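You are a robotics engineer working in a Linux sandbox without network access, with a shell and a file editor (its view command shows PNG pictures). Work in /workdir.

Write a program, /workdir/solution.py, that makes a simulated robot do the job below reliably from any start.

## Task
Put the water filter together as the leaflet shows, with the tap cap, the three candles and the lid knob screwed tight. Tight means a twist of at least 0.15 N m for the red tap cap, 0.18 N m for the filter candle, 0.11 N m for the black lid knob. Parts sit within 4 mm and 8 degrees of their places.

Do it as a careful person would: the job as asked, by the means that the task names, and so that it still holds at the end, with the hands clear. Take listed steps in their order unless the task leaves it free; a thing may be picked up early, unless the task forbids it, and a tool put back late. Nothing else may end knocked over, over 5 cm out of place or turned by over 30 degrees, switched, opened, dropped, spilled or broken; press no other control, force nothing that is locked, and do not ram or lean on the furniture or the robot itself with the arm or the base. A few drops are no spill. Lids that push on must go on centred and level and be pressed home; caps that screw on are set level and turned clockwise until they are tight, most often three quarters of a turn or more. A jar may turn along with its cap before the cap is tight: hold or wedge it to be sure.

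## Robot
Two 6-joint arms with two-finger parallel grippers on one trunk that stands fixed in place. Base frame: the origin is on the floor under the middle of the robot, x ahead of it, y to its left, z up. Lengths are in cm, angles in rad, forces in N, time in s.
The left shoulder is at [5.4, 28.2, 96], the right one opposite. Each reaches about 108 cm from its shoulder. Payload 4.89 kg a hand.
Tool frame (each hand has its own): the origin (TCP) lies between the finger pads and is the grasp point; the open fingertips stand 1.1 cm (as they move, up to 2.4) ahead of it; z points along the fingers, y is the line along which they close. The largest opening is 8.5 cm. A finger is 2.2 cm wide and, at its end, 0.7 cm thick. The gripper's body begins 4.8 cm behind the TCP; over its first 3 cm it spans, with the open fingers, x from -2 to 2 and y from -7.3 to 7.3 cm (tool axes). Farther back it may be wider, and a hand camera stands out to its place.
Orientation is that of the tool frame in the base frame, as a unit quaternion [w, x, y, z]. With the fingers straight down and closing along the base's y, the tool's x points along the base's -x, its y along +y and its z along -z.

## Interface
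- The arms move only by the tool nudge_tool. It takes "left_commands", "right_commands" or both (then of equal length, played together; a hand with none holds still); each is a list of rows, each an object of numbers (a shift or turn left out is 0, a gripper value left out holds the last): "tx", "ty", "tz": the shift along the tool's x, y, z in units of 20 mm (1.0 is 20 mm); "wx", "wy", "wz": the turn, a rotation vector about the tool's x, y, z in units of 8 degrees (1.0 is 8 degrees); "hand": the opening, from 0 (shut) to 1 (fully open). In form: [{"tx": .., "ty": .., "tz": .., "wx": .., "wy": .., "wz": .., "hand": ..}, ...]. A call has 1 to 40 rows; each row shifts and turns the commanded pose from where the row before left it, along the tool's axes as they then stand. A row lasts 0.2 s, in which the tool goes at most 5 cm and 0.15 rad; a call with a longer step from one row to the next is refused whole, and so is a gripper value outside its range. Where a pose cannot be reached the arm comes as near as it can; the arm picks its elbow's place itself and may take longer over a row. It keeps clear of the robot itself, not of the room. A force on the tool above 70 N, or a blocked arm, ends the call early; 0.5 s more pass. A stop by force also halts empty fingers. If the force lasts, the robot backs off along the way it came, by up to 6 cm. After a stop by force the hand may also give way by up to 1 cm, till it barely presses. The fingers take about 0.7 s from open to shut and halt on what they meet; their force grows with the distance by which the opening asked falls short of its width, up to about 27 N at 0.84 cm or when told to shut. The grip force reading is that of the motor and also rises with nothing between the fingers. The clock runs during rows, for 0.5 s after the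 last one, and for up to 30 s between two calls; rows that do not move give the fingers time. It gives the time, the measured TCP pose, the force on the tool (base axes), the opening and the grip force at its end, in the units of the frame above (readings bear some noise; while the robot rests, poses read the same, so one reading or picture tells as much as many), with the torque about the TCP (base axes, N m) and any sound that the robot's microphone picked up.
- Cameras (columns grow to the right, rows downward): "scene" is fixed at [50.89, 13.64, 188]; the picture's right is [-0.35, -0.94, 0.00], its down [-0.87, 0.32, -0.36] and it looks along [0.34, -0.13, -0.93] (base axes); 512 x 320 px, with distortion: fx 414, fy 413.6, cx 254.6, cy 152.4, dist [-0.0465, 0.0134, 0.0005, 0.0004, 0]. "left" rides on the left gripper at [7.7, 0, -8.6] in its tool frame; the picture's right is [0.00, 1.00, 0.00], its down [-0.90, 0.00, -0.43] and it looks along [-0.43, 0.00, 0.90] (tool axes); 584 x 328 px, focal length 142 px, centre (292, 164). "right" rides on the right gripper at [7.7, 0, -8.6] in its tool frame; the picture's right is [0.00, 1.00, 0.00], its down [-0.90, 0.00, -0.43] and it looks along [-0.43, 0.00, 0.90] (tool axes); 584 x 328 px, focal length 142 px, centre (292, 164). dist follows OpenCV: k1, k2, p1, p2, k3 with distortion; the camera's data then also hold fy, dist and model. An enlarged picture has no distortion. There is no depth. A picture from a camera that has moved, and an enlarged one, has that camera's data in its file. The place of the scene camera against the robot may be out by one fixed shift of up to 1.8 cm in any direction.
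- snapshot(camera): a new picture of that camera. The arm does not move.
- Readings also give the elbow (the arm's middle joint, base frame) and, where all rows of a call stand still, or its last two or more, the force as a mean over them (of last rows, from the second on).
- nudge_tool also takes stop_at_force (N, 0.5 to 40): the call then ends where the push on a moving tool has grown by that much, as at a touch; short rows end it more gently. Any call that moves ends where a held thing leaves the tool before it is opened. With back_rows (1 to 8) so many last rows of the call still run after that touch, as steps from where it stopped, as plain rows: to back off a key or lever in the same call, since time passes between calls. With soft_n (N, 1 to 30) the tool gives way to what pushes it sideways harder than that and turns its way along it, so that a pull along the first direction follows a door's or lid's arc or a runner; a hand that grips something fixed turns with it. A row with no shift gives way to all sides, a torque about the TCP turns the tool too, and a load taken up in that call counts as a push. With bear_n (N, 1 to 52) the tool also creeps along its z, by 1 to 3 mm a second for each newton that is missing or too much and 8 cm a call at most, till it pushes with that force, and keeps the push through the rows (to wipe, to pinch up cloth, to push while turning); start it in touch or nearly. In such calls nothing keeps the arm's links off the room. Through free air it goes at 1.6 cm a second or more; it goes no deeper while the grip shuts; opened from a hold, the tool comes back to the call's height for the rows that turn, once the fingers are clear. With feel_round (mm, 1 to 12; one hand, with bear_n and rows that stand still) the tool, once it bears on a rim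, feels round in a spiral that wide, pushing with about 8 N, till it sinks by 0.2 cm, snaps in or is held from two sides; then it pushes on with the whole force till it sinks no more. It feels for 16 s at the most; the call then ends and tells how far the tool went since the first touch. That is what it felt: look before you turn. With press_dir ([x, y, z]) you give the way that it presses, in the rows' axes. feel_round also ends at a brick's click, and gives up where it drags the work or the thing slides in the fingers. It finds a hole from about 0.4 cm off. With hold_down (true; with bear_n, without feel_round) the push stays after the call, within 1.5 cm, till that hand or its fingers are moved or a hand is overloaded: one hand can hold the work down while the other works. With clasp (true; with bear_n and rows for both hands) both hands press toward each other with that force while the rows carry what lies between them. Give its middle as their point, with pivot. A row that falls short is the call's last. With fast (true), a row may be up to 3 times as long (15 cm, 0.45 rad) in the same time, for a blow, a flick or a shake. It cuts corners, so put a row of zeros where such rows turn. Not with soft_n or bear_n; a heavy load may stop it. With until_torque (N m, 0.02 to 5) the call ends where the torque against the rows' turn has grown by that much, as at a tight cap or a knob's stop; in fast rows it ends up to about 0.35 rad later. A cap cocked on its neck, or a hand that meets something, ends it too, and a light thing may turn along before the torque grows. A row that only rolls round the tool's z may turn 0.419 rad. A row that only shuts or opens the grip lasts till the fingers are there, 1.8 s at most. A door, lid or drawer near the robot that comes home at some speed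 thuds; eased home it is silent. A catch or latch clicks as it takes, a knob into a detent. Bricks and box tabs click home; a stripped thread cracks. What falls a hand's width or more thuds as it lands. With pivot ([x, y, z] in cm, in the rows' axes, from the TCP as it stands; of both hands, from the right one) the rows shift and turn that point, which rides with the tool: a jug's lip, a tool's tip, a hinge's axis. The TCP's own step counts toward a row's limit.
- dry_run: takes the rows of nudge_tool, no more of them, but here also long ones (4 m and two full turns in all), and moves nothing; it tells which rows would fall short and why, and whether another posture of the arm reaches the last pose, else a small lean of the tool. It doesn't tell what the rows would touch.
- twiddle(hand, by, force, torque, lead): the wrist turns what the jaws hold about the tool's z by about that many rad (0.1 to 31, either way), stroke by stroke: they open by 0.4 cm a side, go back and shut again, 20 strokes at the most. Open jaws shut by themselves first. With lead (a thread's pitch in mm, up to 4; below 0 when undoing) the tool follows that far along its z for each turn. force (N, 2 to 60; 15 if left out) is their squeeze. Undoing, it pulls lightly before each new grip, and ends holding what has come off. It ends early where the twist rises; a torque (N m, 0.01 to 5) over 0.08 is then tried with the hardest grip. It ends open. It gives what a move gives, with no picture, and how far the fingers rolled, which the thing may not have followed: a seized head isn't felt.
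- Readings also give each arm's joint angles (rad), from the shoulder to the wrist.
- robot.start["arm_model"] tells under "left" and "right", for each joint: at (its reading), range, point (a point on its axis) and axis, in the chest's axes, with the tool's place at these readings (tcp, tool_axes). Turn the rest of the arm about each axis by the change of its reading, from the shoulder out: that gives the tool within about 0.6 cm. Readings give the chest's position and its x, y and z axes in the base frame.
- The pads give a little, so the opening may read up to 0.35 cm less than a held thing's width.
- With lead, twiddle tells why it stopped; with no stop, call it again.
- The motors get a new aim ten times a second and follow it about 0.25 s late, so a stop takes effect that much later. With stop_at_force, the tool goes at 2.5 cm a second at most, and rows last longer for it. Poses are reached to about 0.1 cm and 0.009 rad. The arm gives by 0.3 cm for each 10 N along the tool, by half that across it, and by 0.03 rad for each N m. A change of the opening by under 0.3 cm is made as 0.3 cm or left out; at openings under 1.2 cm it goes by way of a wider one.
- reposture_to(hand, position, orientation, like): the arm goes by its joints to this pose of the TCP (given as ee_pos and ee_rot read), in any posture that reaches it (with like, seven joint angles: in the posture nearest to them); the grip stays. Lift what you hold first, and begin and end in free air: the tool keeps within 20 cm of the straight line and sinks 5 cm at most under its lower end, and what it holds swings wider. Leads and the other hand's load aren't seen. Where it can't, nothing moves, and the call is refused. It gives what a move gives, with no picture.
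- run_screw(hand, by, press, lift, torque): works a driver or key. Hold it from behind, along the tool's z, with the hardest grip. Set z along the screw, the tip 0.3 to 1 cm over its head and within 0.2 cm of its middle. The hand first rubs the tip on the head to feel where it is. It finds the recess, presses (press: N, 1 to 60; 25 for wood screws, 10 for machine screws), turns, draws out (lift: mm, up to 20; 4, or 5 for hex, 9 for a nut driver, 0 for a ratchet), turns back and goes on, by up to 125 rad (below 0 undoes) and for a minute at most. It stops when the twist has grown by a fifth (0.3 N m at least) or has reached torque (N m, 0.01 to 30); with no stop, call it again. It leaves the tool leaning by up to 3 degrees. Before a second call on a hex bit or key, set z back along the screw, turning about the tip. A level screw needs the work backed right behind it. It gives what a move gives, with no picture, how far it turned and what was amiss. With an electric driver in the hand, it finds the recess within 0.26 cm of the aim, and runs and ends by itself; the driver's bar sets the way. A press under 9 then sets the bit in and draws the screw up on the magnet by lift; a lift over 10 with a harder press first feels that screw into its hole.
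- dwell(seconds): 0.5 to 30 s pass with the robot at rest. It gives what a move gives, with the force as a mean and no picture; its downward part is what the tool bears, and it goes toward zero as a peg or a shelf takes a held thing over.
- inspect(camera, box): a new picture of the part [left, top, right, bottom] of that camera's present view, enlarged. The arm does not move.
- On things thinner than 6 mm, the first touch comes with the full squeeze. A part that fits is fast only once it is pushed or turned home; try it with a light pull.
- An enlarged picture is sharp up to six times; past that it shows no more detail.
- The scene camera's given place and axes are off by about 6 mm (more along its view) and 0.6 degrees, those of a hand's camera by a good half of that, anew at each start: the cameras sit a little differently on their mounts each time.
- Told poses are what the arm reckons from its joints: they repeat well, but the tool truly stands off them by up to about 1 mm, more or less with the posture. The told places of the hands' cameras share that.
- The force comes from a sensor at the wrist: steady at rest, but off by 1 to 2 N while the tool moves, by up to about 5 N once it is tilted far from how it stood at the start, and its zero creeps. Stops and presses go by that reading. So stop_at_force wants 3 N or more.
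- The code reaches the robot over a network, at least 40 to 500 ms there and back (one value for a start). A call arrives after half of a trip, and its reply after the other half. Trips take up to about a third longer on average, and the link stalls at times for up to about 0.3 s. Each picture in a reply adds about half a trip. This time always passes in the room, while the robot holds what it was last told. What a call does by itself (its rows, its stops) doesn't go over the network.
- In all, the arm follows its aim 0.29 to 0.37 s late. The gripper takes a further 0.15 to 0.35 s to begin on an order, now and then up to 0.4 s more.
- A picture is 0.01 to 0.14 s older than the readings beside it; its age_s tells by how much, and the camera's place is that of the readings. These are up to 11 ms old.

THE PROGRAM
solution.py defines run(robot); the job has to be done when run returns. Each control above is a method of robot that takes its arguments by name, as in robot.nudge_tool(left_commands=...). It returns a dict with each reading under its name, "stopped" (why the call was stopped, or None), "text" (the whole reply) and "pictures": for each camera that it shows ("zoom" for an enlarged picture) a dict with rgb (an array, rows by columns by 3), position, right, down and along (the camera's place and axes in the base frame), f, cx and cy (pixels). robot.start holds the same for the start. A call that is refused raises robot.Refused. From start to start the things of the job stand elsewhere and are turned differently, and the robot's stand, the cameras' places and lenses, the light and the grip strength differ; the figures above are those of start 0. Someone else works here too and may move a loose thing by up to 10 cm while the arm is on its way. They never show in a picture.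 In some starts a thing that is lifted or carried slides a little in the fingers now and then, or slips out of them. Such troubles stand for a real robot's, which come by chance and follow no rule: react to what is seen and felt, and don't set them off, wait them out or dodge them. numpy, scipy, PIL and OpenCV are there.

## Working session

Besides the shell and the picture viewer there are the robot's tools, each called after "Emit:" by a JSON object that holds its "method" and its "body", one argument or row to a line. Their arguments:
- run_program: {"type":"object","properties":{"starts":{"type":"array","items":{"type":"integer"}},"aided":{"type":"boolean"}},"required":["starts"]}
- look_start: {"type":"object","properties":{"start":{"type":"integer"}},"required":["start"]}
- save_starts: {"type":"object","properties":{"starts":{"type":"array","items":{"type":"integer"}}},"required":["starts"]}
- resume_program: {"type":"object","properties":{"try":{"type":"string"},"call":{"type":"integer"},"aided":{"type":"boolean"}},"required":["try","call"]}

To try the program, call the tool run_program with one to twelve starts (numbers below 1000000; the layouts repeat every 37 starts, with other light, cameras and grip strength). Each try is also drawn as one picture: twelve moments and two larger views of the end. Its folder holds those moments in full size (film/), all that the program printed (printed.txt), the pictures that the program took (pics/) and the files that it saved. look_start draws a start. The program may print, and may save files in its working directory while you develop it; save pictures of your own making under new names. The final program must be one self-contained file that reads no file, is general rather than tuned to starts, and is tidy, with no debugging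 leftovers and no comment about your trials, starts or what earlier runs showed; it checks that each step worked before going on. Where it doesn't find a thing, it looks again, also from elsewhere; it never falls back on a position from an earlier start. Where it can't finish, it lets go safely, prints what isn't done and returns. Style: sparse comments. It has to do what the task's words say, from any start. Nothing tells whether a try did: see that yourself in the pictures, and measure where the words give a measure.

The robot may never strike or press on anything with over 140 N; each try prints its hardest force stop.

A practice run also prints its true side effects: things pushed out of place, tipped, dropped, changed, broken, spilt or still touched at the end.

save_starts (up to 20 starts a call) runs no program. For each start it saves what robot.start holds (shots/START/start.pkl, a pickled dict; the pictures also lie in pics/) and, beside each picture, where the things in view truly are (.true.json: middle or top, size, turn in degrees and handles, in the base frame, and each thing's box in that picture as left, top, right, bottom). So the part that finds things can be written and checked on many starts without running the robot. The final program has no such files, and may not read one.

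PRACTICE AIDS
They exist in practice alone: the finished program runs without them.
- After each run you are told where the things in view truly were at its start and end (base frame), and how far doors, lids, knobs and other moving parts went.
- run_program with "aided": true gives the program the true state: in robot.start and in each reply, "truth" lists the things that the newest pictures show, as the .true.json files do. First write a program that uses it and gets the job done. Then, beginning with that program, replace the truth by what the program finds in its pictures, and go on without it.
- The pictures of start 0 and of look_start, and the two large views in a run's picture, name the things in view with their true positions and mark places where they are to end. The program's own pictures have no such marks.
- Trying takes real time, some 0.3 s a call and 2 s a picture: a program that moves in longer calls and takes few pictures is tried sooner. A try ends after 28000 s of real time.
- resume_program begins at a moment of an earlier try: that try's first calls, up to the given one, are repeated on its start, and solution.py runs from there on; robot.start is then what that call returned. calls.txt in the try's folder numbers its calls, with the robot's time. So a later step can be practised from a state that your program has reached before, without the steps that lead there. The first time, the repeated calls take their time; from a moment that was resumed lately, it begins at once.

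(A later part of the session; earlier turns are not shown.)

```bash
cd /workdir && ls && cat build.sh && cat dev/hooks.py && cat dev/drop.py dev/quick.py dev/full.py && wc -l src/*
```

```text
__pycache__
build.sh
dev
last.sh
pics
runs
shots
solution.py
src
start0
tmp
#!/bin/bash
cd /workdir
if [ -z "$1" ]; then
  cat src/*.py | python3 -c "
import sys,re
s=sys.stdin.read()
s=s.replace('    def note(self, *args):\n        pass\n\n','')
s=re.sub(r'(?m)^ *self\.note\(.*\n','',s)
sys.stdout.write(s.rstrip()+'\n')" > solution.py
else cat src/*.py dev/hooks.py "$@" > solution.py; fi
python3 -m py_compile solution.py
import pickle, os, time
np.set_printoptions(precision=2, suppress=True, linewidth=200)
LOG=open('log.txt','w')
_print=print
def print(*a):
    _print(*a); _print('>>',*a,file=LOG,flush=True)
class Spy:
    def __init__(s, robot): s._r=robot; s.n=0; s.start=robot.start; s.Refused=robot.Refused; s.truth=robot.start.get('truth'); s.t=0
    def __getattr__(s, name):
        f=getattr(s._r,name)
        def g(**kw):
            r=f(**kw); s.n+=1; s.t=r.get('clock',s.t)
            if r.get('truth'): s.truth=r['truth']
            extra=[l for l in r['text'].split('\n') if not l.startswith(('left','right','chest','clock','taken','truth')) and 'times;' not in l and 'as much as was asked' not in l and 'the amount asked' not in l]
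            if extra: print('   [%d %s]'%(s.n,name),' | '.join(extra)[:330])
            return r
        return g
def _note(self,what,*a):
    n=self.robot.n
    if what=='step': return save(self,'%02d_%03d'%(self.done,n))
    if a and isinstance(a[0],View):
        v,b,others=a[:3]; im=(255*(v.rgb[...,::-1]/255.)**.8).astype('u1').copy()
        for p in Outline(v,b,others).pixels: cv2.circle(im,(int(p[0]*16),int(p[1]*16)),12,(255,0,255),-1,cv2.LINE_AA,4)
        cv2.imwrite('v%03d_%s_%s.jpg'%(n,what,b.kind.replace(' ','')),im)
        pickle.dump((dict(rgb=v.rgb,f=v.f,cx=v.centre[0]+.5,cy=v.centre[1]+.5),v.tool,v.opening,((v.eye-v.tool[0])@v.tool[1],v.tool[1].T@v.axes),v.table_colour,[(o.kind,o.pos,o.rot) for o in [b]+list(others)]),open('v%03d%s.pkl'%(n,'b' if what=='examine2' else ''),'wb'))
        a=(b.kind,b.pos,'lean %.1f'%(b.lean/DEG))+a[3:]
    def f(x): return '%.2f'%x if isinstance(x,float) else '('+' '.join(map(f,x))+')' if isinstance(x,tuple) else str(x)
    LOG.write(' '.join([str(n),what,*map(f,a)])+'\n'); LOG.flush()
Job.note=_note
def save(job,name):
    def pack(o):
        if isinstance(o,Body):
            if not hasattr(o,'uid'): o.uid=np.random.randint(1<<30)
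            return {'#':o.uid,**{k:pack(v) for k,v in o.__dict__.items() if k not in('shape','uid')}}
        if isinstance(o,Arm): return {'@':o.side}
        if isinstance(o,list): return [pack(x) for x in o]
        if isinstance(o,dict): return {k:pack(x) for k,x in o.items()}
        return o
    d={k:pack(v) for k,v in job.__dict__.items() if k not in('robot','left','right')}
    arms={a.side:{k:pack(v) for k,v in a.__dict__.items() if k not in('robot','reply','found')} for a in (job.left,job.right)}
    pickle.dump((d,arms,job.robot.n),open('state_%s.pkl'%name,'wb')); LOG.write('== state %s call %d t %.0f\n'%(name,job.robot.n,job.robot.t))
def restore(robot,path):
    d,arms,n=pickle.load(open(path,'rb')); job=Job.__new__(Job); job.robot=robot; robot.n=n; B={}
    job.left,job.right=Arm.__new__(Arm),Arm.__new__(Arm)
    def un(o):
        if isinstance(o,dict) and '#' in o:
            if o['#'] not in B:
                B[o['#']]=b=Body(o['kind'],o['pos'],o['rot']); b.__dict__.update({k:un(v) for k,v in o.items() if k!='#'})
            return B[o['#']]
        if isinstance(o,dict) and '@' in o: return getattr(job,o['@'])
        if isinstance(o,list): return [un(x) for x in o]
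        if isinstance(o,dict): return {k:un(x) for k,x in o.items()}
        return o
    job.__dict__.update({k:un(v) for k,v in d.items()})
    r=robot.dwell(seconds=.5)
    for s,a in arms.items(): arm=getattr(job,s); arm.__dict__.update({k:un(v) for k,v in a.items()}); arm.found={}; arm.robot=robot; arm.reply=r
    return job
def show(job,arm,tag=''):
    b=arm.held().pos if arm.load else arm.pose[0]
    print(job.robot.n,tag,b-[0,0,TABLE],'F',arm.told('contact_force'),'T',arm.told('ft_torque'),'op',arm.opening)
def _rest(self, seconds=1):
    self.reply = self.robot.dwell(seconds=seconds); return self.told('mean force')
Arm.rest=_rest
NAMES={'cap':'tap cap','knob':'knob','pin':'pin','cartridge':'cartridge','candle':'filter candle','washer':'washer','plate':'plate','ring':'ring','upper tank':'upper','sieve':'sieve','lid':'steel lid'}
START=int(os.getcwd().split('start')[-1]); RNG=np.random.default_rng(START*7+int(os.getcwd().split('/')[-1][:3]) if os.getcwd().split('/')[-1][:3].isdigit() else START)
D={'left':None,'step':-1}
def truth(job,kind,near):
    t=[x for x in job.robot.truth or [] if NAMES[kind] in x['name']]
    if not t: return 'unseen'
    x=min(t,key=lambda x:np.linalg.norm(np.array(x['centre'])-near))
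    return 'truth %s tilt %s'%(x['centre'],x['tilt'])
_lower=Job.lower
def _lo(self,arm,base,near):
    if D['step']!=self.done and RNG.random()<CHANCE.get(arm.load.kind,CHANCE['*']): D['left']=int(RNG.integers(3,22))
    D['step']=self.done
    try: return _lower(self,arm,base,near)
    finally: D['left']=None
Job.lower=_lo
_send=Arm.send
def _se(self,rows,**o):
    if D['left'] is not None and self.load:
        if o: D['left']=None
        elif len(rows)<=D['left']+2: D['left']=max(1,D['left']-len(rows))
        else:
            k=D['left']; D['left']=None
            rows=[dict(r,hand=min(1,(GRIPS[self.load.kind].width+2.5)/FULL_OPENING)) if i>=k else r for i,r in enumerate(rows[:k+3])]
            _send(self,rows); self.grip(self.asked)
            print('DROP',self.load.kind,'at',self.held().pos)
            return 'dropped'
    return _send(self,rows,**o)
Arm.send=_se
_ex=Job.examine
def _examine(self,arm,goal):
    ok=_ex(self,arm,goal); b=self.loose[0] if ok else goal
    self.note('EX',goal.kind,ok,b.middle,'lean %.0f'%(b.lean/DEG),truth(self,goal.kind,b.middle))
    return ok
Job.examine=_examine
_p2=print
def print(*a):
    s=' '.join(map(str,a))
    if s.startswith(('Setback: dropped','   [')): LOG.write('>> '+s+'\n')
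    else: _p2(*a)
CHANCE={'*':.35,'pin':.6,'cap':.6,'cartridge':.6,'knob':.9,'washer':.3,'candle':.3}
def _screw(self,arm,base):
    seat=SEATS[arm.load.kind]; self.origin=None
    start,centre,width=arm.commanded,arm.held(arm.commanded).pos,arm.opening
    arm.follow([start]+[raised(turned(start,centre,-a*DEG),-SOFTNESS*seat.press*1.5*min(1,.5+a)) for a in np.arange(0,90,8.)],0.,until_torque=.25)
    arm.grip(width+.9)
    arm.move(raised(turned(start,centre,0),0))
Job.screw=_screw
_put=Job.put_in
def _put_in(self,arm,body,base,on_thread=False):
    b=_put(self,arm,body,base,on_thread); s=SEATS[b.kind]
    if s.torque: b.pos[2]+=s.short*15/16
    return b
Job.put_in=_put_in
_sits=Job.sits
def _s(self,body,base):
    s=SEATS[body.kind]; b=body.copy()
    if s.torque: b.pos[2]-=s.short*15/16
    return _sits(self,b,base)
Job.sits=_s
_run=run
def run(robot):
    t=time.time(); _run(Spy(robot)); print('real %.0f cpu %.0f'%(time.time()-t,time.process_time()))
_run=run
def run(robot):
    t=time.time(); _run(Spy(robot)); print('real %.0f cpu %.0f'%(time.time()-t,time.process_time()))
   57 src/a_head.py
  164 src/b_shapes.py
  300 src/c_vision.py
  231 src/d_arm.py
  796 src/e_job.py
 1548 total
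```

```bash
cd /workdir && cat src/a_head.py src/b_shapes.py
```

```text
"""Assembles the water filter: pin, tap cap, cartridge, plate, washers, candles, ring, upper tank, sieve, lid, knob.

Every part is a solid of revolution. Its outline is fitted to pictures of the hand cameras, on the table, in the
fingers and in its place. Lengths are in cm, angles in rad.
"""
from functools import cached_property
from itertools import product

import cv2
import numpy as np
from scipy.ndimage import distance_transform_edt, maximum_filter
from scipy.spatial.transform import Rotation

UP = np.array([0., 0., 1.])
DEG = np.pi / 180
TABLE = 74.


class Trouble(Exception):
    """A step has not worked."""


def turn(vector):
    return Rotation.from_rotvec(vector).as_matrix()


def turn_of(matrix):
    return Rotation.from_matrix(matrix).as_rotvec()


def heading(angle):
    return np.array([np.cos(angle), np.sin(angle), 0.])


def bearing(vector):
    return np.arctan2(vector[1], vector[0])


def wrap(angle, period=2 * np.pi):
    return (angle + period / 2) % period - period / 2


def span(vector):
    return np.hypot(vector[..., 0], vector[..., 1])


def unit(vector):
    return vector / np.linalg.norm(vector)


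def swing(a, b):
    """The shortest rotation that takes direction a to direction b."""
    axis = np.cross(a, b)
    size = np.linalg.norm(axis)
    return turn(axis / max(size, 1e-9) * np.arctan2(size, a @ b))


# ---------------------------------------------------------------- the parts

class Shape:
    """A profile of (radius, height, edge, colour) points, running from the bottom round the outside to the top.

    edge weighs how clearly that circle shows; colour is that of the face which ends there.
    """
    CELL = .05

    def __init__(self, *points, glass=False, reversible=False):
        self.profile = np.array([p[:2] for p in points], float)
        self.edges = [p[2] for p in points]
        self.colours = [p[3] if len(p) > 3 else None for p in points]
        self.glass, self.reversible = glass, reversible
        self.radius, self.height = self.profile.max(0)

    @property
    def small(self):
        return self.radius < 3

    @cached_property
    def postures(self):
        """The ways in which it may come to rest."""
        if not self.small:
            return [np.eye(3)]
        sides = [turn(a * DEG * UP) @ turn([0, np.pi / 2, 0]) for a in range(0, 180 if self.reversible else 360, 20)]
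        return [np.eye(3)] + sides + ([] if self.reversible else [turn([0, np.pi, 0])])

    @cached_property
    def distances(self):
        """Distance to the solid and all that lies under it, by height (from -4) and radius."""
        solid = np.zeros((int((self.height + 8) / self.CELL), int((self.radius + 4) / self.CELL)), np.uint8)
        cv2.fillPoly(solid, [np.round((self.profile + [0, 4]) / self.CELL).astype(np.int32)], 1)
        solid = np.maximum.accumulate(solid[::-1], 0)[::-1]
        return (distance_transform_edt(1 - solid) - distance_transform_edt(solid)) * self.CELL

    def hides(self, points, eye):
        """Which points the solid hides from the eye, both in its own frame."""
        rays = eye - points
        length = np.linalg.norm(rays, axis=1)[:, None]
        (r0, z0), (r1, z1) = self.profile[:-1].T, self.profile[1:].T
        flat = z0 == z1
        slope = (r1 - r0) / np.where(flat, 1, z1 - z0)
        (x, y, z), (dx, dy, dz) = points.T[..., None], (rays / length).T[..., None]
        t = (z0 - z) / np.where(np.abs(dz) < 1e-9, 1e-9, dz)
        r = np.hypot(x + t * dx, y + t * dy)
        hit = flat & (t > .06) & (t < length) & ((r - r0) * (r - r1) < 0)
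        r = r0 + slope * (z - z0)
        a, b, c = dx * dx + dy * dy - (slope * dz) ** 2, x * dx + y * dy - r * slope * dz, x * x + y * y - r * r
        root = np.sqrt(np.maximum(b * b - a * c, 0))
        for sign in (-1, 1):
            t = (sign * root - b) / np.where(np.abs(a) < 1e-9, 1e-9, a)
            hit |= ~flat & (root > 0) & (t > .06) & (t < length) & ((z + t * dz - z0) * (z + t * dz - z1) < 0)
        return hit.any(1)


SHAPES = {
    'tank': Shape((0, 0, 0), (7.98, 0, .5), (7.98, 2.5, .5, 'black'), (7.48, 3, .5), (7.48, 12.5, 1), (7.25, 12.5, .5),
                  (7.25, 3.4, .3), (2.7, 3.4, .3), (2.7, 4.5, .5), (2.35, 4.5, .3), (2.35, 3.4, .3), (0, 3.4, 0, 'grey')),
    'tap': Shape((0, 0, 0), (1.1, 0, .7), (1.1, 2.8, .7, 'white'), (1, 2.9, .3), (.77, 2.9, .3, 'white'), (.66, 2.78, 1),
                 (.66, .5, 0), (0, .5, 0)),
    'pin': Shape((0, 0, 0), (.48, 0, 0), (.6, .12, .7), (.6, 3.28, 1, 'orange'), (.48, 3.4, .4), (0, 3.4, 0, 'orange'),
                 reversible=True),
    'cap': Shape((0, 0, 0), (1.55, 0, .7), (1.55, 2.9, 1, 'red'), (1.4, 3.05, .4), (0, 3.05, 0, 'red')),
    'cartridge': Shape((0, 0, 0), (2.1, 0, 0), (2.25, .15, .7), (2.25, 1.57, .7, 'white'), (2.25, 5.17, .7),
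                       (2.25, 6.6, 1, 'white'), (2.1, 6.75, .4), (0, 6.75, 0, 'white'), reversible=True),
    'plate': Shape((0, 0, 0), (6.9, 0, 0), (7.1, .8, 0), (7.9, .8, .7), (7.9, 1.3, 1), (7.08, 1.3, .5, 'white'),
                   (7.08, 2.9, .5), (6.88, 3.1, .3), (6.6, 3.1, 1, 'white'), (6.6, 1.3, .5), (0, 1.3, 0, 'white')),
    'stud': Shape((0, 0, 0), (.58, 0, .3), (.58, 1.85, .3, 'white'), (.45, 2, .3), (.3, 2, 1), (0, 2, 0, 'black')),
    'washer': Shape((.68, .05, .5), (1.6, 0, .7), (1.6, .5, 1, 'black'), (.75, .5, .7, 'black'), (.68, .05, 0),
                    reversible=True),
    'candle': Shape((0, 0, 0), (1.8, 0, .7), (1.8, 1.8, 1, 'blue'), (1.8, 6.2, 0, 'white'), (1.5, 6.9, 1),
                    (0, 7.2, 0, 'white')),
    'ring': Shape((7.16, 0, .5), (7.9, 0, .7), (7.9, .88, 1), (7.2, .88, 1, 'yellow'), (7.16, 0, 0)),
    'upper tank': Shape((7.2, 0, .5), (7.5, 0, 1), (7.5, 10, 1, 'teal'), (7.2, 10, .5), (7.2, 0, 0), glass=True),
    'sieve': Shape((0, 0, 0), (6.9, 0, .3), (6.9, 1.4, 0), (7.8, 1.4, .5), (7.8, 1.78, 1), (6.63, 1.78, 1, 'blue'),
                   (6.63, .33, 1), (.79, .33, 1), (.79, 1.78, .5, 'blue'), (0, 1.78, 0, 'blue')),
    'lid': Shape((0, 0, 0), (6.5, 0, 0), (6.5, .7, 0), (7.8, .7, .5), (7.8, .94, 1), (1.3, 1.6, .5, 'grey'),
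                 (1.3, 2.8, .5), (.36, 2.8, .3), (.36, 4.2, .3), (0, 4.2, 0)),
    'knob': Shape((0, 0, 0), (1.6, 0, 1), (1.6, 2.2, .5, 'black'), (1.31, 2.5, .3), (0, 2.5, 0, 'black')),
    'cap bore': Shape((1.15, 0, 1)),
    'knob bore': Shape((.42, 0, 1)),
}


class Body:
    """A part: the middle of its foot, and its axes."""

    def __init__(self, kind, pos, rot=None):
        self.kind, self.shape = kind, SHAPES[kind]
        self.pos = np.array(pos, float)
        self.rot = np.eye(3) if rot is None else np.array(rot)
        self.ground = TABLE

    def copy(self):
        return Body(self.kind, self.pos, self.rot)

    @property
    def middle(self):
        return self.pos + self.rot[:, 2] * self.shape.height / 2

    @property
    def top(self):
        return self.pos[2] + max(self.rot[2, 2], 0) * self.shape.height + span(self.rot[:, 2]) * self.shape.radius

    @property
    def bottom(self):
        return 2 * self.middle[2] - self.top

    @property
    def spread(self):
        """How far it stands out sideways from its middle."""
        return np.hypot(self.shape.radius, span(self.rot[:, 2]) * self.shape.height / 2)

    @property
    def lean(self):
        return np.arccos(np.clip(self.rot[2, 2], -1, 1))

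    @property
    def fallen(self):
        return self.shape.small and self.rot[2, 2] < .7

    @property
    def head_down(self):
        return self.rot[2, 2] < -.7

    def local(self, points):
        return (points - self.pos) @ np.linalg.inv(self.rot).T

    def world(self, points):
        return points @ self.rot.T + self.pos

    def distance(self, points):
        table, cell = self.shape.distances, self.shape.CELL
        p = self.local(points)
        if self.fallen:
            return np.maximum(span(p) - self.shape.radius, np.maximum(-p[..., 2], p[..., 2] - self.shape.height))
        rows = np.clip(np.round((p[..., 2] + 4) / cell).astype(int), 0, table.shape[0] - 1)
        return table[rows, np.minimum(np.round(span(p) / cell).astype(int), table.shape[1] - 1)]


def resting(kind, place, rot):
    """A body that lies on a surface, with its middle over place."""
    body = Body(kind, place, rot)
    body.pos += place - np.r_[body.middle[:2], body.bottom]
    return body


def finger_tip(opening):
    """How far the fingertips stand ahead of the TCP."""
    return np.sqrt(5.67 ** 2 - (opening / 2 - .55) ** 2) - 3.25


def hand_boxes(opening):
    """The gripper as boxes (low corner, high corner) in the tool frame."""
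    y, z = opening / 2, finger_tip(opening)
    finger = [((-1.1, y, z - 3.8), (1.1, y + .7, z)), ((-.8, y + .7, z - 4.2), (.8, y + 1.25, z - .55)),
              ((-1.5, y, z - 5.6), (1.5, y + 3.1, z - 3.9)), ((-1.5, 2, -9.8), (1.5, min(7.3, y + 5.2), z - 5.6))]
    mirrored = [((a[0], -b[1], a[2]), (b[0], -a[1], b[2])) for a, b in finger]
    body = [((-2, -4.2, -9), (2, 4.2, -4.8)), ((-5.4, -3.8, -15), (3.8, 3.8, -9)),
            ((-5, -5, -30), (5, 5, -15)), ((6.4, -2.2, -12), (10, 2.2, -8))]
    return np.array(finger + mirrored + body)
```

```bash
cd /workdir && cat src/c_vision.py
```

```text
# ---------------------------------------------------------------- seeing

class View:
    """A picture, with the camera's corrected pose and the pose of the hand that carries it."""

    def __init__(self, picture, tool, opening, mount, table_colour=None):
        self.rgb = picture['rgb']
        self.size = np.array(self.rgb.shape[1::-1])
        self.f = picture['f']
        self.centre = np.array([picture['cx'], picture['cy']]) - .5
        self.tool, self.opening = tool, opening
        self.image = cv2.GaussianBlur(np.sqrt(self.rgb.astype(np.float32) + 6), (0, 0), 1)
        self.table_colour = table_colour
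        self.masks = {}
        self.set_mount(mount)

    def set_mount(self, mount):
        self.eye, self.axes = self.tool[0] + self.tool[1] @ mount[0], self.tool[1] @ mount[1]

    def project(self, points):
        p = (points - self.eye) @ self.axes
        return self.centre + self.f * p[..., :2] / np.maximum(p[..., 2:], .01)

    def scale(self, point):
        """Pixels a cm at a point."""
        return self.f / max((point - self.eye) @ self.axes[:, 2], 1)

    @staticmethod
    def sample(image, pixels):
        pixels = pixels.astype(np.float32)
        return cv2.remap(image, pixels[..., 0], pixels[..., 1], cv2.INTER_LINEAR)

    @cached_property
    def grain(self):
        """Edge direction (as a doubled angle), with a length near 1 on a clear edge."""
        gx, gy = (cv2.Sobel(self.image, cv2.CV_32F, *d, scale=1 / 8) for d in ((1, 0), (0, 1)))
        xx, yy, xy = (cv2.GaussianBlur((a * b).sum(2), (0, 0), .7) for a, b in ((gx, gx), (gy, gy), (gx, gy)))
        floor = 2 * np.median(xx + yy) + .08 ** 2
        return np.dstack([xx - yy, 2 * xy]) / (xx + yy + min(floor, .2 ** 2))[..., None]

    @cached_property
    def tones(self):
        """Redness, blueness and brightness as logarithms, all zero on the table."""
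        r, g, b = 2 * np.log(self.image).transpose(2, 0, 1)
        tones = np.dstack([r - g, b - g, np.maximum(r, np.maximum(g, b))])
        return tones if self.table_colour is None else tones - np.float32(self.table_colour)

    def mask(self, colour):
        if colour not in self.masks:
            self.masks[colour] = COLOURS[colour](*self.tones.transpose(2, 0, 1)).astype(np.float32)
        return self.masks[colour]

    def sees(self, points, others=()):
        """Which points lie in the picture and are hidden neither by the hand nor by the other bodies."""
        pixels = self.project(points)
        seen = ((pixels > 3) & (pixels < self.size - 4)).all(1)
        eye = (self.eye - self.tool[0]) @ self.tool[1]
        rays = (points - self.eye) @ self.tool[1] + 1e-9
        boxes = hand_boxes(self.opening)[:9, :, None] + np.array([-.08, .08])[:, None, None]
        t = (boxes - eye) / rays
        enter, leave = t.min(1).max(2), t.max(1).min(2)
        seen &= ~((enter < leave) & (leave > 0) & (enter < 1)).any(0)
        for other in others:
            if not other.shape.glass and seen.any():
                seen[seen] = ~other.shape.hides(other.local(points[seen]), other.local(self.eye))
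        return seen


def above(value, level, width):
    return np.clip((value - level) / width + .5, 0, 1)


def within(value, low, high, width):
    return above(value, low, width) * above(-value, -high, width)


COLOURS = {
    'red': lambda r, b, v: above(r, .42, .15) * above(b, -.08, .1),
    'orange': lambda r, b, v: above(r, .36, .12) * above(-b, .1, .1),
    'yellow': lambda r, b, v: within(r, .12, .36, .08) * above(-b, .42, .15),
    'blue': lambda r, b, v: above(b, .4, .15) * above(-r, .03, .1),
    'white': lambda r, b, v: within(b, .07, .4, .06) * within(r, -.03, .2, .06) * above(v, -.5, .3),
    'grey': lambda r, b, v: within(b, .1, .48, .08) * within(r, -.08, .2, .06),
    'black': lambda r, b, v: above(b, .05, .1) * above(-v, .45, .2) * within(r, -.15, .28, .1),
    'teal': lambda r, b, v: within(r, -.25, -.03, .04) * within(b, .03, .4, .06),
}


class Outline:
    """The edges and the coloured faces of a body that a view should show."""

    def __init__(self, view, body, others=(), pitch=6):
        shape, eye = body.shape, body.local(view.eye)
        step = pitch / view.scale(body.middle)
        points, tangents, weights, faces, colours = [], [], [], [], []

        def circle(radius, height, most):
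            angles = np.linspace(0, 2 * np.pi, int(np.clip(2 * np.pi * radius / step, 12, most)), endpoint=False)
            return np.c_[radius * np.cos(angles), radius * np.sin(angles), 0 * angles + height]

        for i, (r, z) in enumerate(shape.profile):
            r0, z0 = shape.profile[max(i - 1, 0)]
            if shape.edges[i]:
                points.append(circle(r, z, 90))
                tangents.append(np.cross(UP, points[-1]) / r)
                weights.append(np.full(len(points[-1]), shape.edges[i] * min(r * 2 * np.pi / step / len(points[-1]), 1.5)))
            if r == r0 and z - z0 > .45 and span(eye) > 1.1 * r:
                count = int(np.clip((z - z0) * span(eye) / np.linalg.norm(eye) / step, 1, 25))
                heights = z0 + (z - z0) * (np.arange(count) + .5) / count
                for sign in (-1, 1):
                    side = heading(bearing(eye) + sign * np.arccos(r / span(eye))) * (r + .004)
                    points.append(side + heights[:, None] * UP)
                    tangents.append(np.tile(UP, (count, 1)))
                    weights.append(np.ones(count))
            if shape.colours[i]:
                for mix in (.35, .65):
                    faces.append(circle(r0 + mix * (r - r0) + .01, z0 + mix * (z - z0) + .01, 16))
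                    colours += [shape.colours[i]] * len(faces[-1])
        count = sum(map(len, points))
        both = np.vstack(points + faces)
        open_ = np.ones(len(both), bool) if shape.glass else ~shape.hides(both, eye)
        both = body.world(both)
        seen = open_ & view.sees(both, others)
        weights = np.concatenate(weights)
        self.view = view
        self.share = weights[seen[:count]].sum() / max(weights[open_[:count]].sum(), 1e-9)
        self.points, self.weights = both[:count][seen[:count]], weights[seen[:count]]
        self.faces, self.colours = both[count:][seen[count:]], np.array(colours)[seen[count:]]
        self.pixels = view.project(self.points)
        along = view.project(self.points + .01 * np.vstack(tangents)[seen[:count]] @ body.rot.T) - self.pixels
        self.normals = along[:, ::-1] * [1, -1] / (np.linalg.norm(along, axis=1)[:, None] + 1e-12)

    def score(self, shifts=np.zeros((1, 3))):
        """For each shift of the body, how well edges and colours agree with the picture (0 to 1 each)."""
        view = self.view
        if len(self.points) < 8:
            return np.zeros(len(shifts)), np.zeros(len(shifts))
        nx, ny = self.normals.T
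        grain = view.sample(view.grain, view.project(self.points + shifts[:, None]))
        edge = (grain * np.c_[nx * nx - ny * ny, 2 * nx * ny]).sum(2) @ self.weights / self.weights.sum()
        shares = [view.sample(view.mask(c), view.project(self.faces[self.colours == c] + shifts[:, None])).mean(1)
                  for c in set(self.colours) if (self.colours == c).sum() > 2]
        return np.maximum(edge, 0), np.mean(shares, 0) if shares else np.full(len(shifts), .5)

    def match(self, reach):
        """For each point: how far off the nearest edge lies, how sure that is, and its pixels a cm of shift."""
        view, normals = self.view, self.normals
        steps = np.arange(-reach - 1, reach + 1.01, .5)
        line = self.pixels[:, None] + steps[:, None] * normals[:, None]
        tones = sum(view.sample(view.image, line + k * (normals[:, ::-1] * [1, -1])[:, None]) for k in (-1.5, 0, 1.5)) / 3
        slope = np.linalg.norm(tones[:, 2:] - tones[:, :-2], axis=2)
        before, here, after, steps = slope[:, :-2], slope[:, 1:-1], slope[:, 2:], steps[2:-2]
        merit = ((here >= before) & (here >= after)) * here / (here + .4) * np.exp(-.5 * (steps / (.6 * reach)) ** 2)
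        best = np.arange(len(merit)), merit.argmax(1)
        a, b, c = before[best], here[best], after[best]
        offsets = steps[best[1]] + np.clip(.25 * (a - c) / np.minimum(a - 2 * b + c, -1e-6), -.5, .5)
        sure = (merit[best] > 0) * b * b / (b * b + .3 ** 2) * self.weights
        p = (self.points - view.eye) @ view.axes
        rates = np.c_[normals, -(normals * p[:, :2]).sum(1) / p[:, 2]] * view.f / p[:, 2:] @ view.axes.T
        return offsets, sure, rates


def robust_step(jacobian, offsets, sure, prior, stiffness, width):
    """A least-squares step that gives little weight to stray edges and is drawn to the prior."""
    step = np.zeros(jacobian.shape[1])
    for _ in range(4):
        weights = sure / (1 + ((offsets - jacobian @ step) / width) ** 2) / 8
        weighted = jacobian.T * weights
        step = np.linalg.solve(weighted @ jacobian + np.diag(stiffness), weighted @ offsets + stiffness * prior)
    return step


FLAT = (3, 3, 1e-3, 1e-4, 1e-4, .5)
FREE = (3, 3, 3, .3, .3, .5)


def fit(views, body, others=(), slack=FLAT, axes=np.eye(3), reach=.3):
    """Moves the body onto its edges. slack: how far it may shift and turn, along and about the given axes."""
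    moved, stiffness = np.zeros(6), 1 / np.array(slack, float) ** 2
    for share in (1, .7, .45, .3, .15, 0):
        rows = []
        for view in views:
            outline = Outline(view, body, others)
            if len(outline.points) >= 8:
                pixels = max(3, share * reach * view.scale(body.middle))
                offsets, sure, rates = outline.match(pixels)
                rows.append((np.c_[rates @ axes, np.cross(outline.points - body.middle, rates) @ axes], offsets, sure,
                             np.full(len(sure), pixels / 3)))
        if not rows:
            break
        jacobian, offsets, sure, width = (np.concatenate(part) for part in zip(*rows))
        step = robust_step(jacobian, offsets, sure, -moved, stiffness, width)
        moved += step
        middle = body.middle + axes @ step[:3]
        body.rot = turn(axes @ step[3:]) @ body.rot
        body.pos += middle - body.middle
    return body


def merit(edge, colour, weight=.75):
    return edge * (1 - weight + weight * colour)


def quality(view, body, others=(), weight=.75):
    """How well the picture bears the body out, and how much of it is in sight. weight is that of the colours."""
    outline = Outline(view, body, others)
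    return float(merit(*outline.score(), weight)[0]), outline.share


def slide(view, body, radius, others=(), plane=np.eye(3)[:2]):
    """Shifts the body to where it agrees best with the picture, within a radius."""
    step = max(2 / view.scale(body.middle), radius / 20)
    grid = np.arange(-np.ceil(radius / step), np.ceil(radius / step) + .1) * step
    shifts = np.stack(np.meshgrid(grid, grid), -1).reshape(-1, 2) @ plane
    body.pos += shifts[merit(*Outline(view, body, others, 8).score(shifts), .3).argmax()]
    return body


def refine(view, body, radius, others=(), plane=np.eye(3)[:2], **options):
    """The body as the picture has it: close to where it was, unless it fits clearly better farther off."""
    guesses = [fit([view], start, others, **options) for start in (body.copy(), slide(view, body.copy(), radius, others, plane))]
    (near, near_share), (far, far_share) = (quality(view, guess, others, .3) for guess in guesses)
    return (guesses[1], far, far_share) if far > near + .03 else (guesses[0], near, near_share)


def search(view, kind, ground, area, count=4, postures=(np.eye(3),)):
    """The best bodies of a kind in an area (x0, x1, y0, y1), as (quality, body), best first.

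    ground gives the height of the surface at any places.
    """
    step, side = .3, 24
    xs, ys = (low + step * np.arange(np.ceil((high - low) / step / side) * side) for low, high in (area[:2], area[2:]))
    places = np.stack(np.meshgrid(xs, ys, 0, indexing='ij'), -1)[:, :, 0]
    places[..., 2] = ground(places)
    scores = np.zeros((len(postures), len(xs), len(ys)))
    for k, i, j in product(range(len(postures)), range(0, len(xs), side), range(0, len(ys), side)):
        tile, centre = places[i:i + side, j:j + side], places[i + side // 2, j + side // 2]
        outline = Outline(view, resting(kind, centre, postures[k]), pitch=8)
        if outline.share > .25:
            scores[k, i:i + side, j:j + side] = merit(*outline.score(tile.reshape(-1, 3) - centre)).reshape(side, side)
    best = scores.max(0)
    peaks = np.argwhere((best == maximum_filter(best, 9)) & (best > .05))
    found = []
    for i, j in sorted(peaks, key=lambda p: -best[tuple(p)])[:count]:
        body = fit([view], slide(view, resting(kind, places[i, j], postures[scores[:, i, j].argmax()]), .6))
        value, share = quality(view, body)
        found.append((value * min(1, share / .6), body))
    return sorted(found, key=lambda f: -f[0])


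def locate(views, body, others):
    """The body as two pictures have it, as (quality, body): level as it is, unless it fits clearly better otherwise."""
    found = []
    for first, second in (views, views[::-1]):
        level = slide(first, body.copy(), 2.5, others)
        lifted = slide(second, level.copy(), 3, others, np.array([unit(level.middle - first.eye), np.zeros(3)]))
        for guess, slack, doubt in ((level, FLAT, 0), (lifted, FREE, .04)):
            fit(views, guess, others, slack)
            values, shares = np.transpose([quality(view, guess, others) for view in views])
            found.append((values @ shares / max(shares.sum(), .8) - doubt, guess))
    return max(found, key=lambda f: f[0])


def bore_shows(views, body, others):
    """Above 0 if the pictures show a bore in the body's foot, below 0 if they show a plain face there."""
    evidence = 0.
    for view in views:
        squareness = unit(body.pos - view.eye) @ body.rot[:, 2]
        if squareness > .25:
            bore = slide(view, Body(f'{body.kind} bore', body.pos, body.rot), .35, others, body.rot.T[:2])
            value, share = quality(view, bore, others, 0)
            evidence += squareness * share * (value - .6)
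    return evidence


def calibrate(views, body, others, mount):
    """The camera's mount, and the body's place, that make all views of the body agree."""
    moved, stiffness = np.zeros(9), 1 / np.array([.4] * 3 + [.008] * 3 + [3, 3, .3]) ** 2
    for reach in (None, .4, .3, .2, .12, .08, 0, 0):
        rows = []
        for view in views:
            view.set_mount(mount)
            seen = body if reach is not None else fit([view], slide(view, body.copy(), 3, others), others, (3, 3, 1) + FLAT[3:])
            outline = Outline(view, seen, others)
            if len(outline.points) >= 8:
                pixels = max(3, (reach or 0) * view.scale(body.middle))
                offsets, sure, rates = outline.match(pixels)
                axes = view.tool[1]
                rows.append((np.c_[-rates @ axes, -np.cross(outline.points - view.eye, rates) @ axes, rates],
                             offsets + rates @ (seen.pos - body.pos), sure, np.full(len(sure), pixels / 3 if seen is body else 20)))
        jacobian, offsets, sure, width = (np.concatenate(part) for part in zip(*rows))
        step = robust_step(jacobian, offsets, sure, -moved, stiffness, width)
        moved += step
        mount = mount[0] + step[:3], turn(step[3:6]) @ mount[1]
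        body.pos += step[6:]
    for view in views:
        view.set_mount(mount)
    return mount
```

```bash
cd /workdir && cat src/d_arm.py
```

```text
# ---------------------------------------------------------------- moving

CAMERA = np.array([7.7, 0, -8.63]), turn([0, -.4445, 0]) @ turn([0, 0, np.pi / 2])
FULL_OPENING = 8.5
JOINT_HOUSING = np.array([5.5 * heading(a * np.pi / 4) - 3 * UP for a in range(8)] + [-6 * UP])
ROW = 'tx', 'ty', 'tz', 'wx', 'wy', 'wz', 'hand'


def tool_axes(yaw, tilt):
    """Fingers down, leaning by tilt toward the direction yaw; they close across that direction."""
    return turn(yaw * UP) @ turn([0, -tilt, 0]) @ np.diag([-1., 1, -1])


def yaw_of(rot):
    return np.arctan2(-rot[0, 1], rot[1, 1])


def blend(a, b, shares):
    """Poses between two others; the hand never turns by way of facing backward."""
    yaws = yaw_of(a[1]), yaw_of(b[1])
    rests = turn(-yaws[0] * UP) @ a[1], turn(-yaws[1] * UP) @ b[1]
    lean = turn_of(rests[1] @ rests[0].T)
    return [(a[0] + s * (b[0] - a[0]), turn((yaws[0] + s * (yaws[1] - yaws[0])) * UP) @ turn(s * lean) @ rests[0])
            for s in shares]


def turn_between(a, b):
    yaw = yaw_of(b[1]) - yaw_of(a[1])
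    return abs(yaw) + np.linalg.norm(turn_of(b[1].T @ turn(yaw * UP) @ a[1]))


def raised(pose, height):
    return pose[0] + height * UP, pose[1]


def turned(pose, centre, angle):
    """The pose swung round an upright axis."""
    rot = turn(angle * UP)
    return centre + rot @ (pose[0] - centre), rot @ pose[1]


def pose_gap(a, b):
    return np.linalg.norm(a[0] - b[0]) + 10 * np.linalg.norm(turn_of(a[1].T @ b[1]))


def hand_points(opening):
    """Points over the gripper's surface, closer together on the fingers."""
    points = []
    for i, (low, high) in enumerate(hand_boxes(opening)):
        pitch = .6 if i in (0, 1, 4, 5) else 1.6 if i != 10 else 4
        grid = np.stack(np.meshgrid(*(np.linspace(a, b, int((b - a) / pitch) + 2) for a, b in zip(low, high))), -1)
        grid = grid.reshape(-1, 3)
        points.append(grid[((grid == low) | (grid == high)).any(1)])
    return np.vstack(points)


class Arm:
    def __init__(self, robot, side):
        self.robot, self.side = robot, side
        self.reply = robot.start
        self.aim = self.reading()
        self.offset = np.zeros(3)
        self.asked = FULL_OPENING
        self.mount = CAMERA
        self.table_colour = None
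        self.shift = np.zeros(3)
        self.load = None
        self.found = {}
        picture = robot.start['pictures'][side]
        self.lens = picture['f'], np.array([picture['cx'], picture['cy']]), np.array(picture['rgb'].shape[1::-1])
        model = robot.start['arm_model'][side]
        points, across, tcp = np.array(model['point']), np.array(model['axis'][1]), np.array(model['tcp'])
        self.shoulder = points[0] + robot.start['chest position']
        self.inset = (tcp - points[0]) @ across
        self.wrist = (tcp - points[5]) @ model['tool_axes'][2], np.linalg.norm(np.cross(tcp - points[5], model['tool_axes'][2]))
        self.length = sum(np.linalg.norm(np.cross(points[b] - points[a], across)) for a, b in ((1, 3), (3, 4)))

    def told(self, name):
        return np.array(self.reply[f'{self.side}_{name}'], float)

    def reading(self):
        return self.told('ee_pos'), Rotation.from_quat(np.roll(self.told('ee_rot'), -1)).as_matrix()

    @property
    def pose(self):
        pos, rot = self.reading()
        return pos + self.offset, rot

    @property
    def commanded(self):
        return self.aim[0] + self.offset, self.aim[1]

    @property
    def opening(self):
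        return float(self.told('opening'))

    def facing(self, point):
        """The direction in which the arm stretches to reach a point."""
        way = point - self.shoulder
        return bearing(way) - np.arcsin(self.inset / span(way))

    def wrist_joints(self, pose):
        pos, rot = pose
        last = pos - self.wrist[0] * rot[:, 2]
        across = heading(self.facing(last) + np.pi / 2)
        middle = last - self.wrist[1] * unit(np.cross(rot[:, 2], across))
        return np.array([middle - self.inset * across, middle, last])

    def spare_reach(self, pose):
        """How much farther the elbow could stretch at this pose."""
        return self.length - np.linalg.norm(self.wrist_joints(pose)[0] - self.shoulder)

    def placed(self, points, pose):
        """Where points of the hand, and the underside of the wrist, stand at a pose."""
        return np.vstack([points @ pose[1].T + pose[0], *(joint + JOINT_HOUSING for joint in self.wrist_joints(pose))])

    def send(self, rows, **options):
        try:
            self.reply = self.robot.nudge_tool(**{f'{self.side}_commands': rows}, **options)
        except self.robot.Refused as refusal:
            raise Trouble(refusal)
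        return self.reply['stopped']

    def follow(self, poses, opening=None, trust=0., **options):
        """Runs through the poses, one a row, and returns why it stopped early, if it did.

        trust is how far the commanded pose is then taken to be the measured one.
        """
        if opening is not None:
            self.asked = opening
        steps = []
        for a, b in zip([self.commanded] + poses, poses):
            count = 1 + int(max(np.linalg.norm(b[0] - a[0]) / 4.5, np.linalg.norm(turn_of(a[1].T @ b[1])) / .147))
            steps += blend(a, b, np.arange(1, count + 1) / count)
        for first in range(0, len(steps), 40):
            path, rows = [self.aim], []
            for target, axes in steps[first:first + 40]:
                pos, rot = path[-1]
                # rows count in hundredths of a cm and of a degree; what is left over goes into the next row
                shift = np.round((target - self.offset - pos) @ rot, 2)
                twist = np.round(turn_of(rot.T @ axes) / DEG, 2)
                rows.append(dict(zip(ROW, map(float, np.r_[shift / 2, twist / 8, self.asked / FULL_OPENING]))))
                path.append((pos + rot @ shift, rot @ turn(twist * DEG)))
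            stopped = self.send(rows, **options)
            here = self.reading()
            if stopped and 'as far along' in stopped:
                passed = [pose for a, b in zip(path, path[1:]) for pose in blend(a, b, np.linspace(0, 1, 11))]
                self.aim = min(passed, key=lambda pose: pose_gap(pose, here))
            elif stopped or trust and pose_gap(path[-1], here) > .4:
                self.aim = here
            else:
                self.aim = blend(path[-1], here, [trust])[0]
            if stopped:
                return stopped
        return None

    def move(self, *poses, opening=None, step=3., **options):
        """Goes through the poses, easing in and out; step is the most cm a row."""
        path = [self.commanded, *poses]
        rows = [max(np.linalg.norm(b[0] - a[0]) / step, turn_between(a, b) / .13, 1e-6) for a, b in zip(path, path[1:])]
        ends = np.r_[0, np.cumsum(rows)]
        count = int(np.ceil(ends[-1])) + (0 if 'stop_at_force' in options else 3)
        pace = np.ones(count) if 'stop_at_force' in options else np.minimum(np.minimum(
            np.arange(1, count + 1) / 2, np.arange(count, 0, -1) / 4), 1)
        marks = np.cumsum(pace) / pace.sum() * ends[-1]
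        legs = np.clip(np.searchsorted(ends, marks - 1e-9) - 1, 0, len(rows) - 1)
        return self.follow([blend(path[i], path[i + 1], [(m - ends[i]) / rows[i]])[0] for i, m in zip(legs, marks)],
                           opening, **options)

    def creep(self, pose, force=4, trust=0., step=.4):
        """Goes slowly to a pose. Returns whether it met something on the way."""
        stopped = self.move(pose, step=step, stop_at_force=force, trust=trust)
        if stopped and 'as much as was asked' not in stopped:
            raise Trouble(stopped)
        return bool(stopped)

    def bear(self, force, seconds):
        """Presses straight down with a force, and eases off again."""
        down = [float(c) for c in -self.aim[1][2]]
        self.follow([self.commanded] * int(seconds * 5), bear_n=force, press_dir=down, trust=1)
        self.creep(raised(self.commanded, -1), 3)

    def twist(self, centre):
        """The torque on the resting hand about an upright axis, in N m."""
        torques = []
        for _ in range(4):
            self.reply = self.robot.dwell(seconds=.5)
            torques.append(self.told('ft_torque') + np.cross(self.pose[0] - centre, self.told('mean force')) / 100)
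        self.torques = np.array(torques)[:, 2]
        return np.mean(torques, 0)[2]

    def grip(self, opening):
        self.asked = opening
        self.send([{'hand': opening / FULL_OPENING}])
        return self.opening

    def picture(self, box):
        shot = self.robot.inspect(camera=self.side, box=[int(b) for b in box])['pictures']['zoom']
        rot = Rotation.from_matrix(np.c_[shot['right'], shot['down'], shot['along']] @ CAMERA[1].T).as_matrix()
        pos = np.array(shot['position']) - rot @ CAMERA[0]
        self.offset = np.clip(pos - self.reading()[0], -.25, .25) + self.shift
        return View(shot, (pos + self.shift, rot), self.opening, self.mount, self.table_colour)

    def look(self, *bodies, margin=1.):
        """An enlarged picture that holds these bodies."""
        f, centre, size = self.lens
        pos, rot = self.pose
        points = np.vstack([b.world(heading(a) * (b.shape.radius + margin) + z * UP)[None] for b in bodies
                            for a in np.arange(12) * np.pi / 6 for z in (-margin / 2, b.shape.height + margin / 2)])
        points = ((points - pos) @ rot - self.mount[0]) @ self.mount[1]
        pixels = np.clip(centre + f * points[:, :2] / np.maximum(points[:, 2:], .5), 0, size)
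        low, high = pixels.min(0), pixels.max(0)
        half = size / 2 * np.clip(((high - low) / size).max(), 1 / 6, 1)
        middle = np.clip((low + high) / 2, half, size - half)
        return self.picture(np.r_[middle - half, middle + half])

    def hold(self, body, pose=None):
        pos, rot = pose or self.pose
        self.load = Body(body.kind, (body.pos - pos) @ rot, rot.T @ body.rot)

    def held(self, pose=None):
        """The held part as it stands with the hand at a pose."""
        pos, rot = pose or self.pose
        return Body(self.load.kind, pos + rot @ self.load.pos, rot @ self.load.rot)

    def pose_for(self, place, near, axis=UP):
        """The pose, much like near, in which the held part has its foot at place and stands along axis."""
        rot = swing(near @ self.load.rot[:, 2], axis) @ near
        return place - rot @ self.load.pos, rot
```

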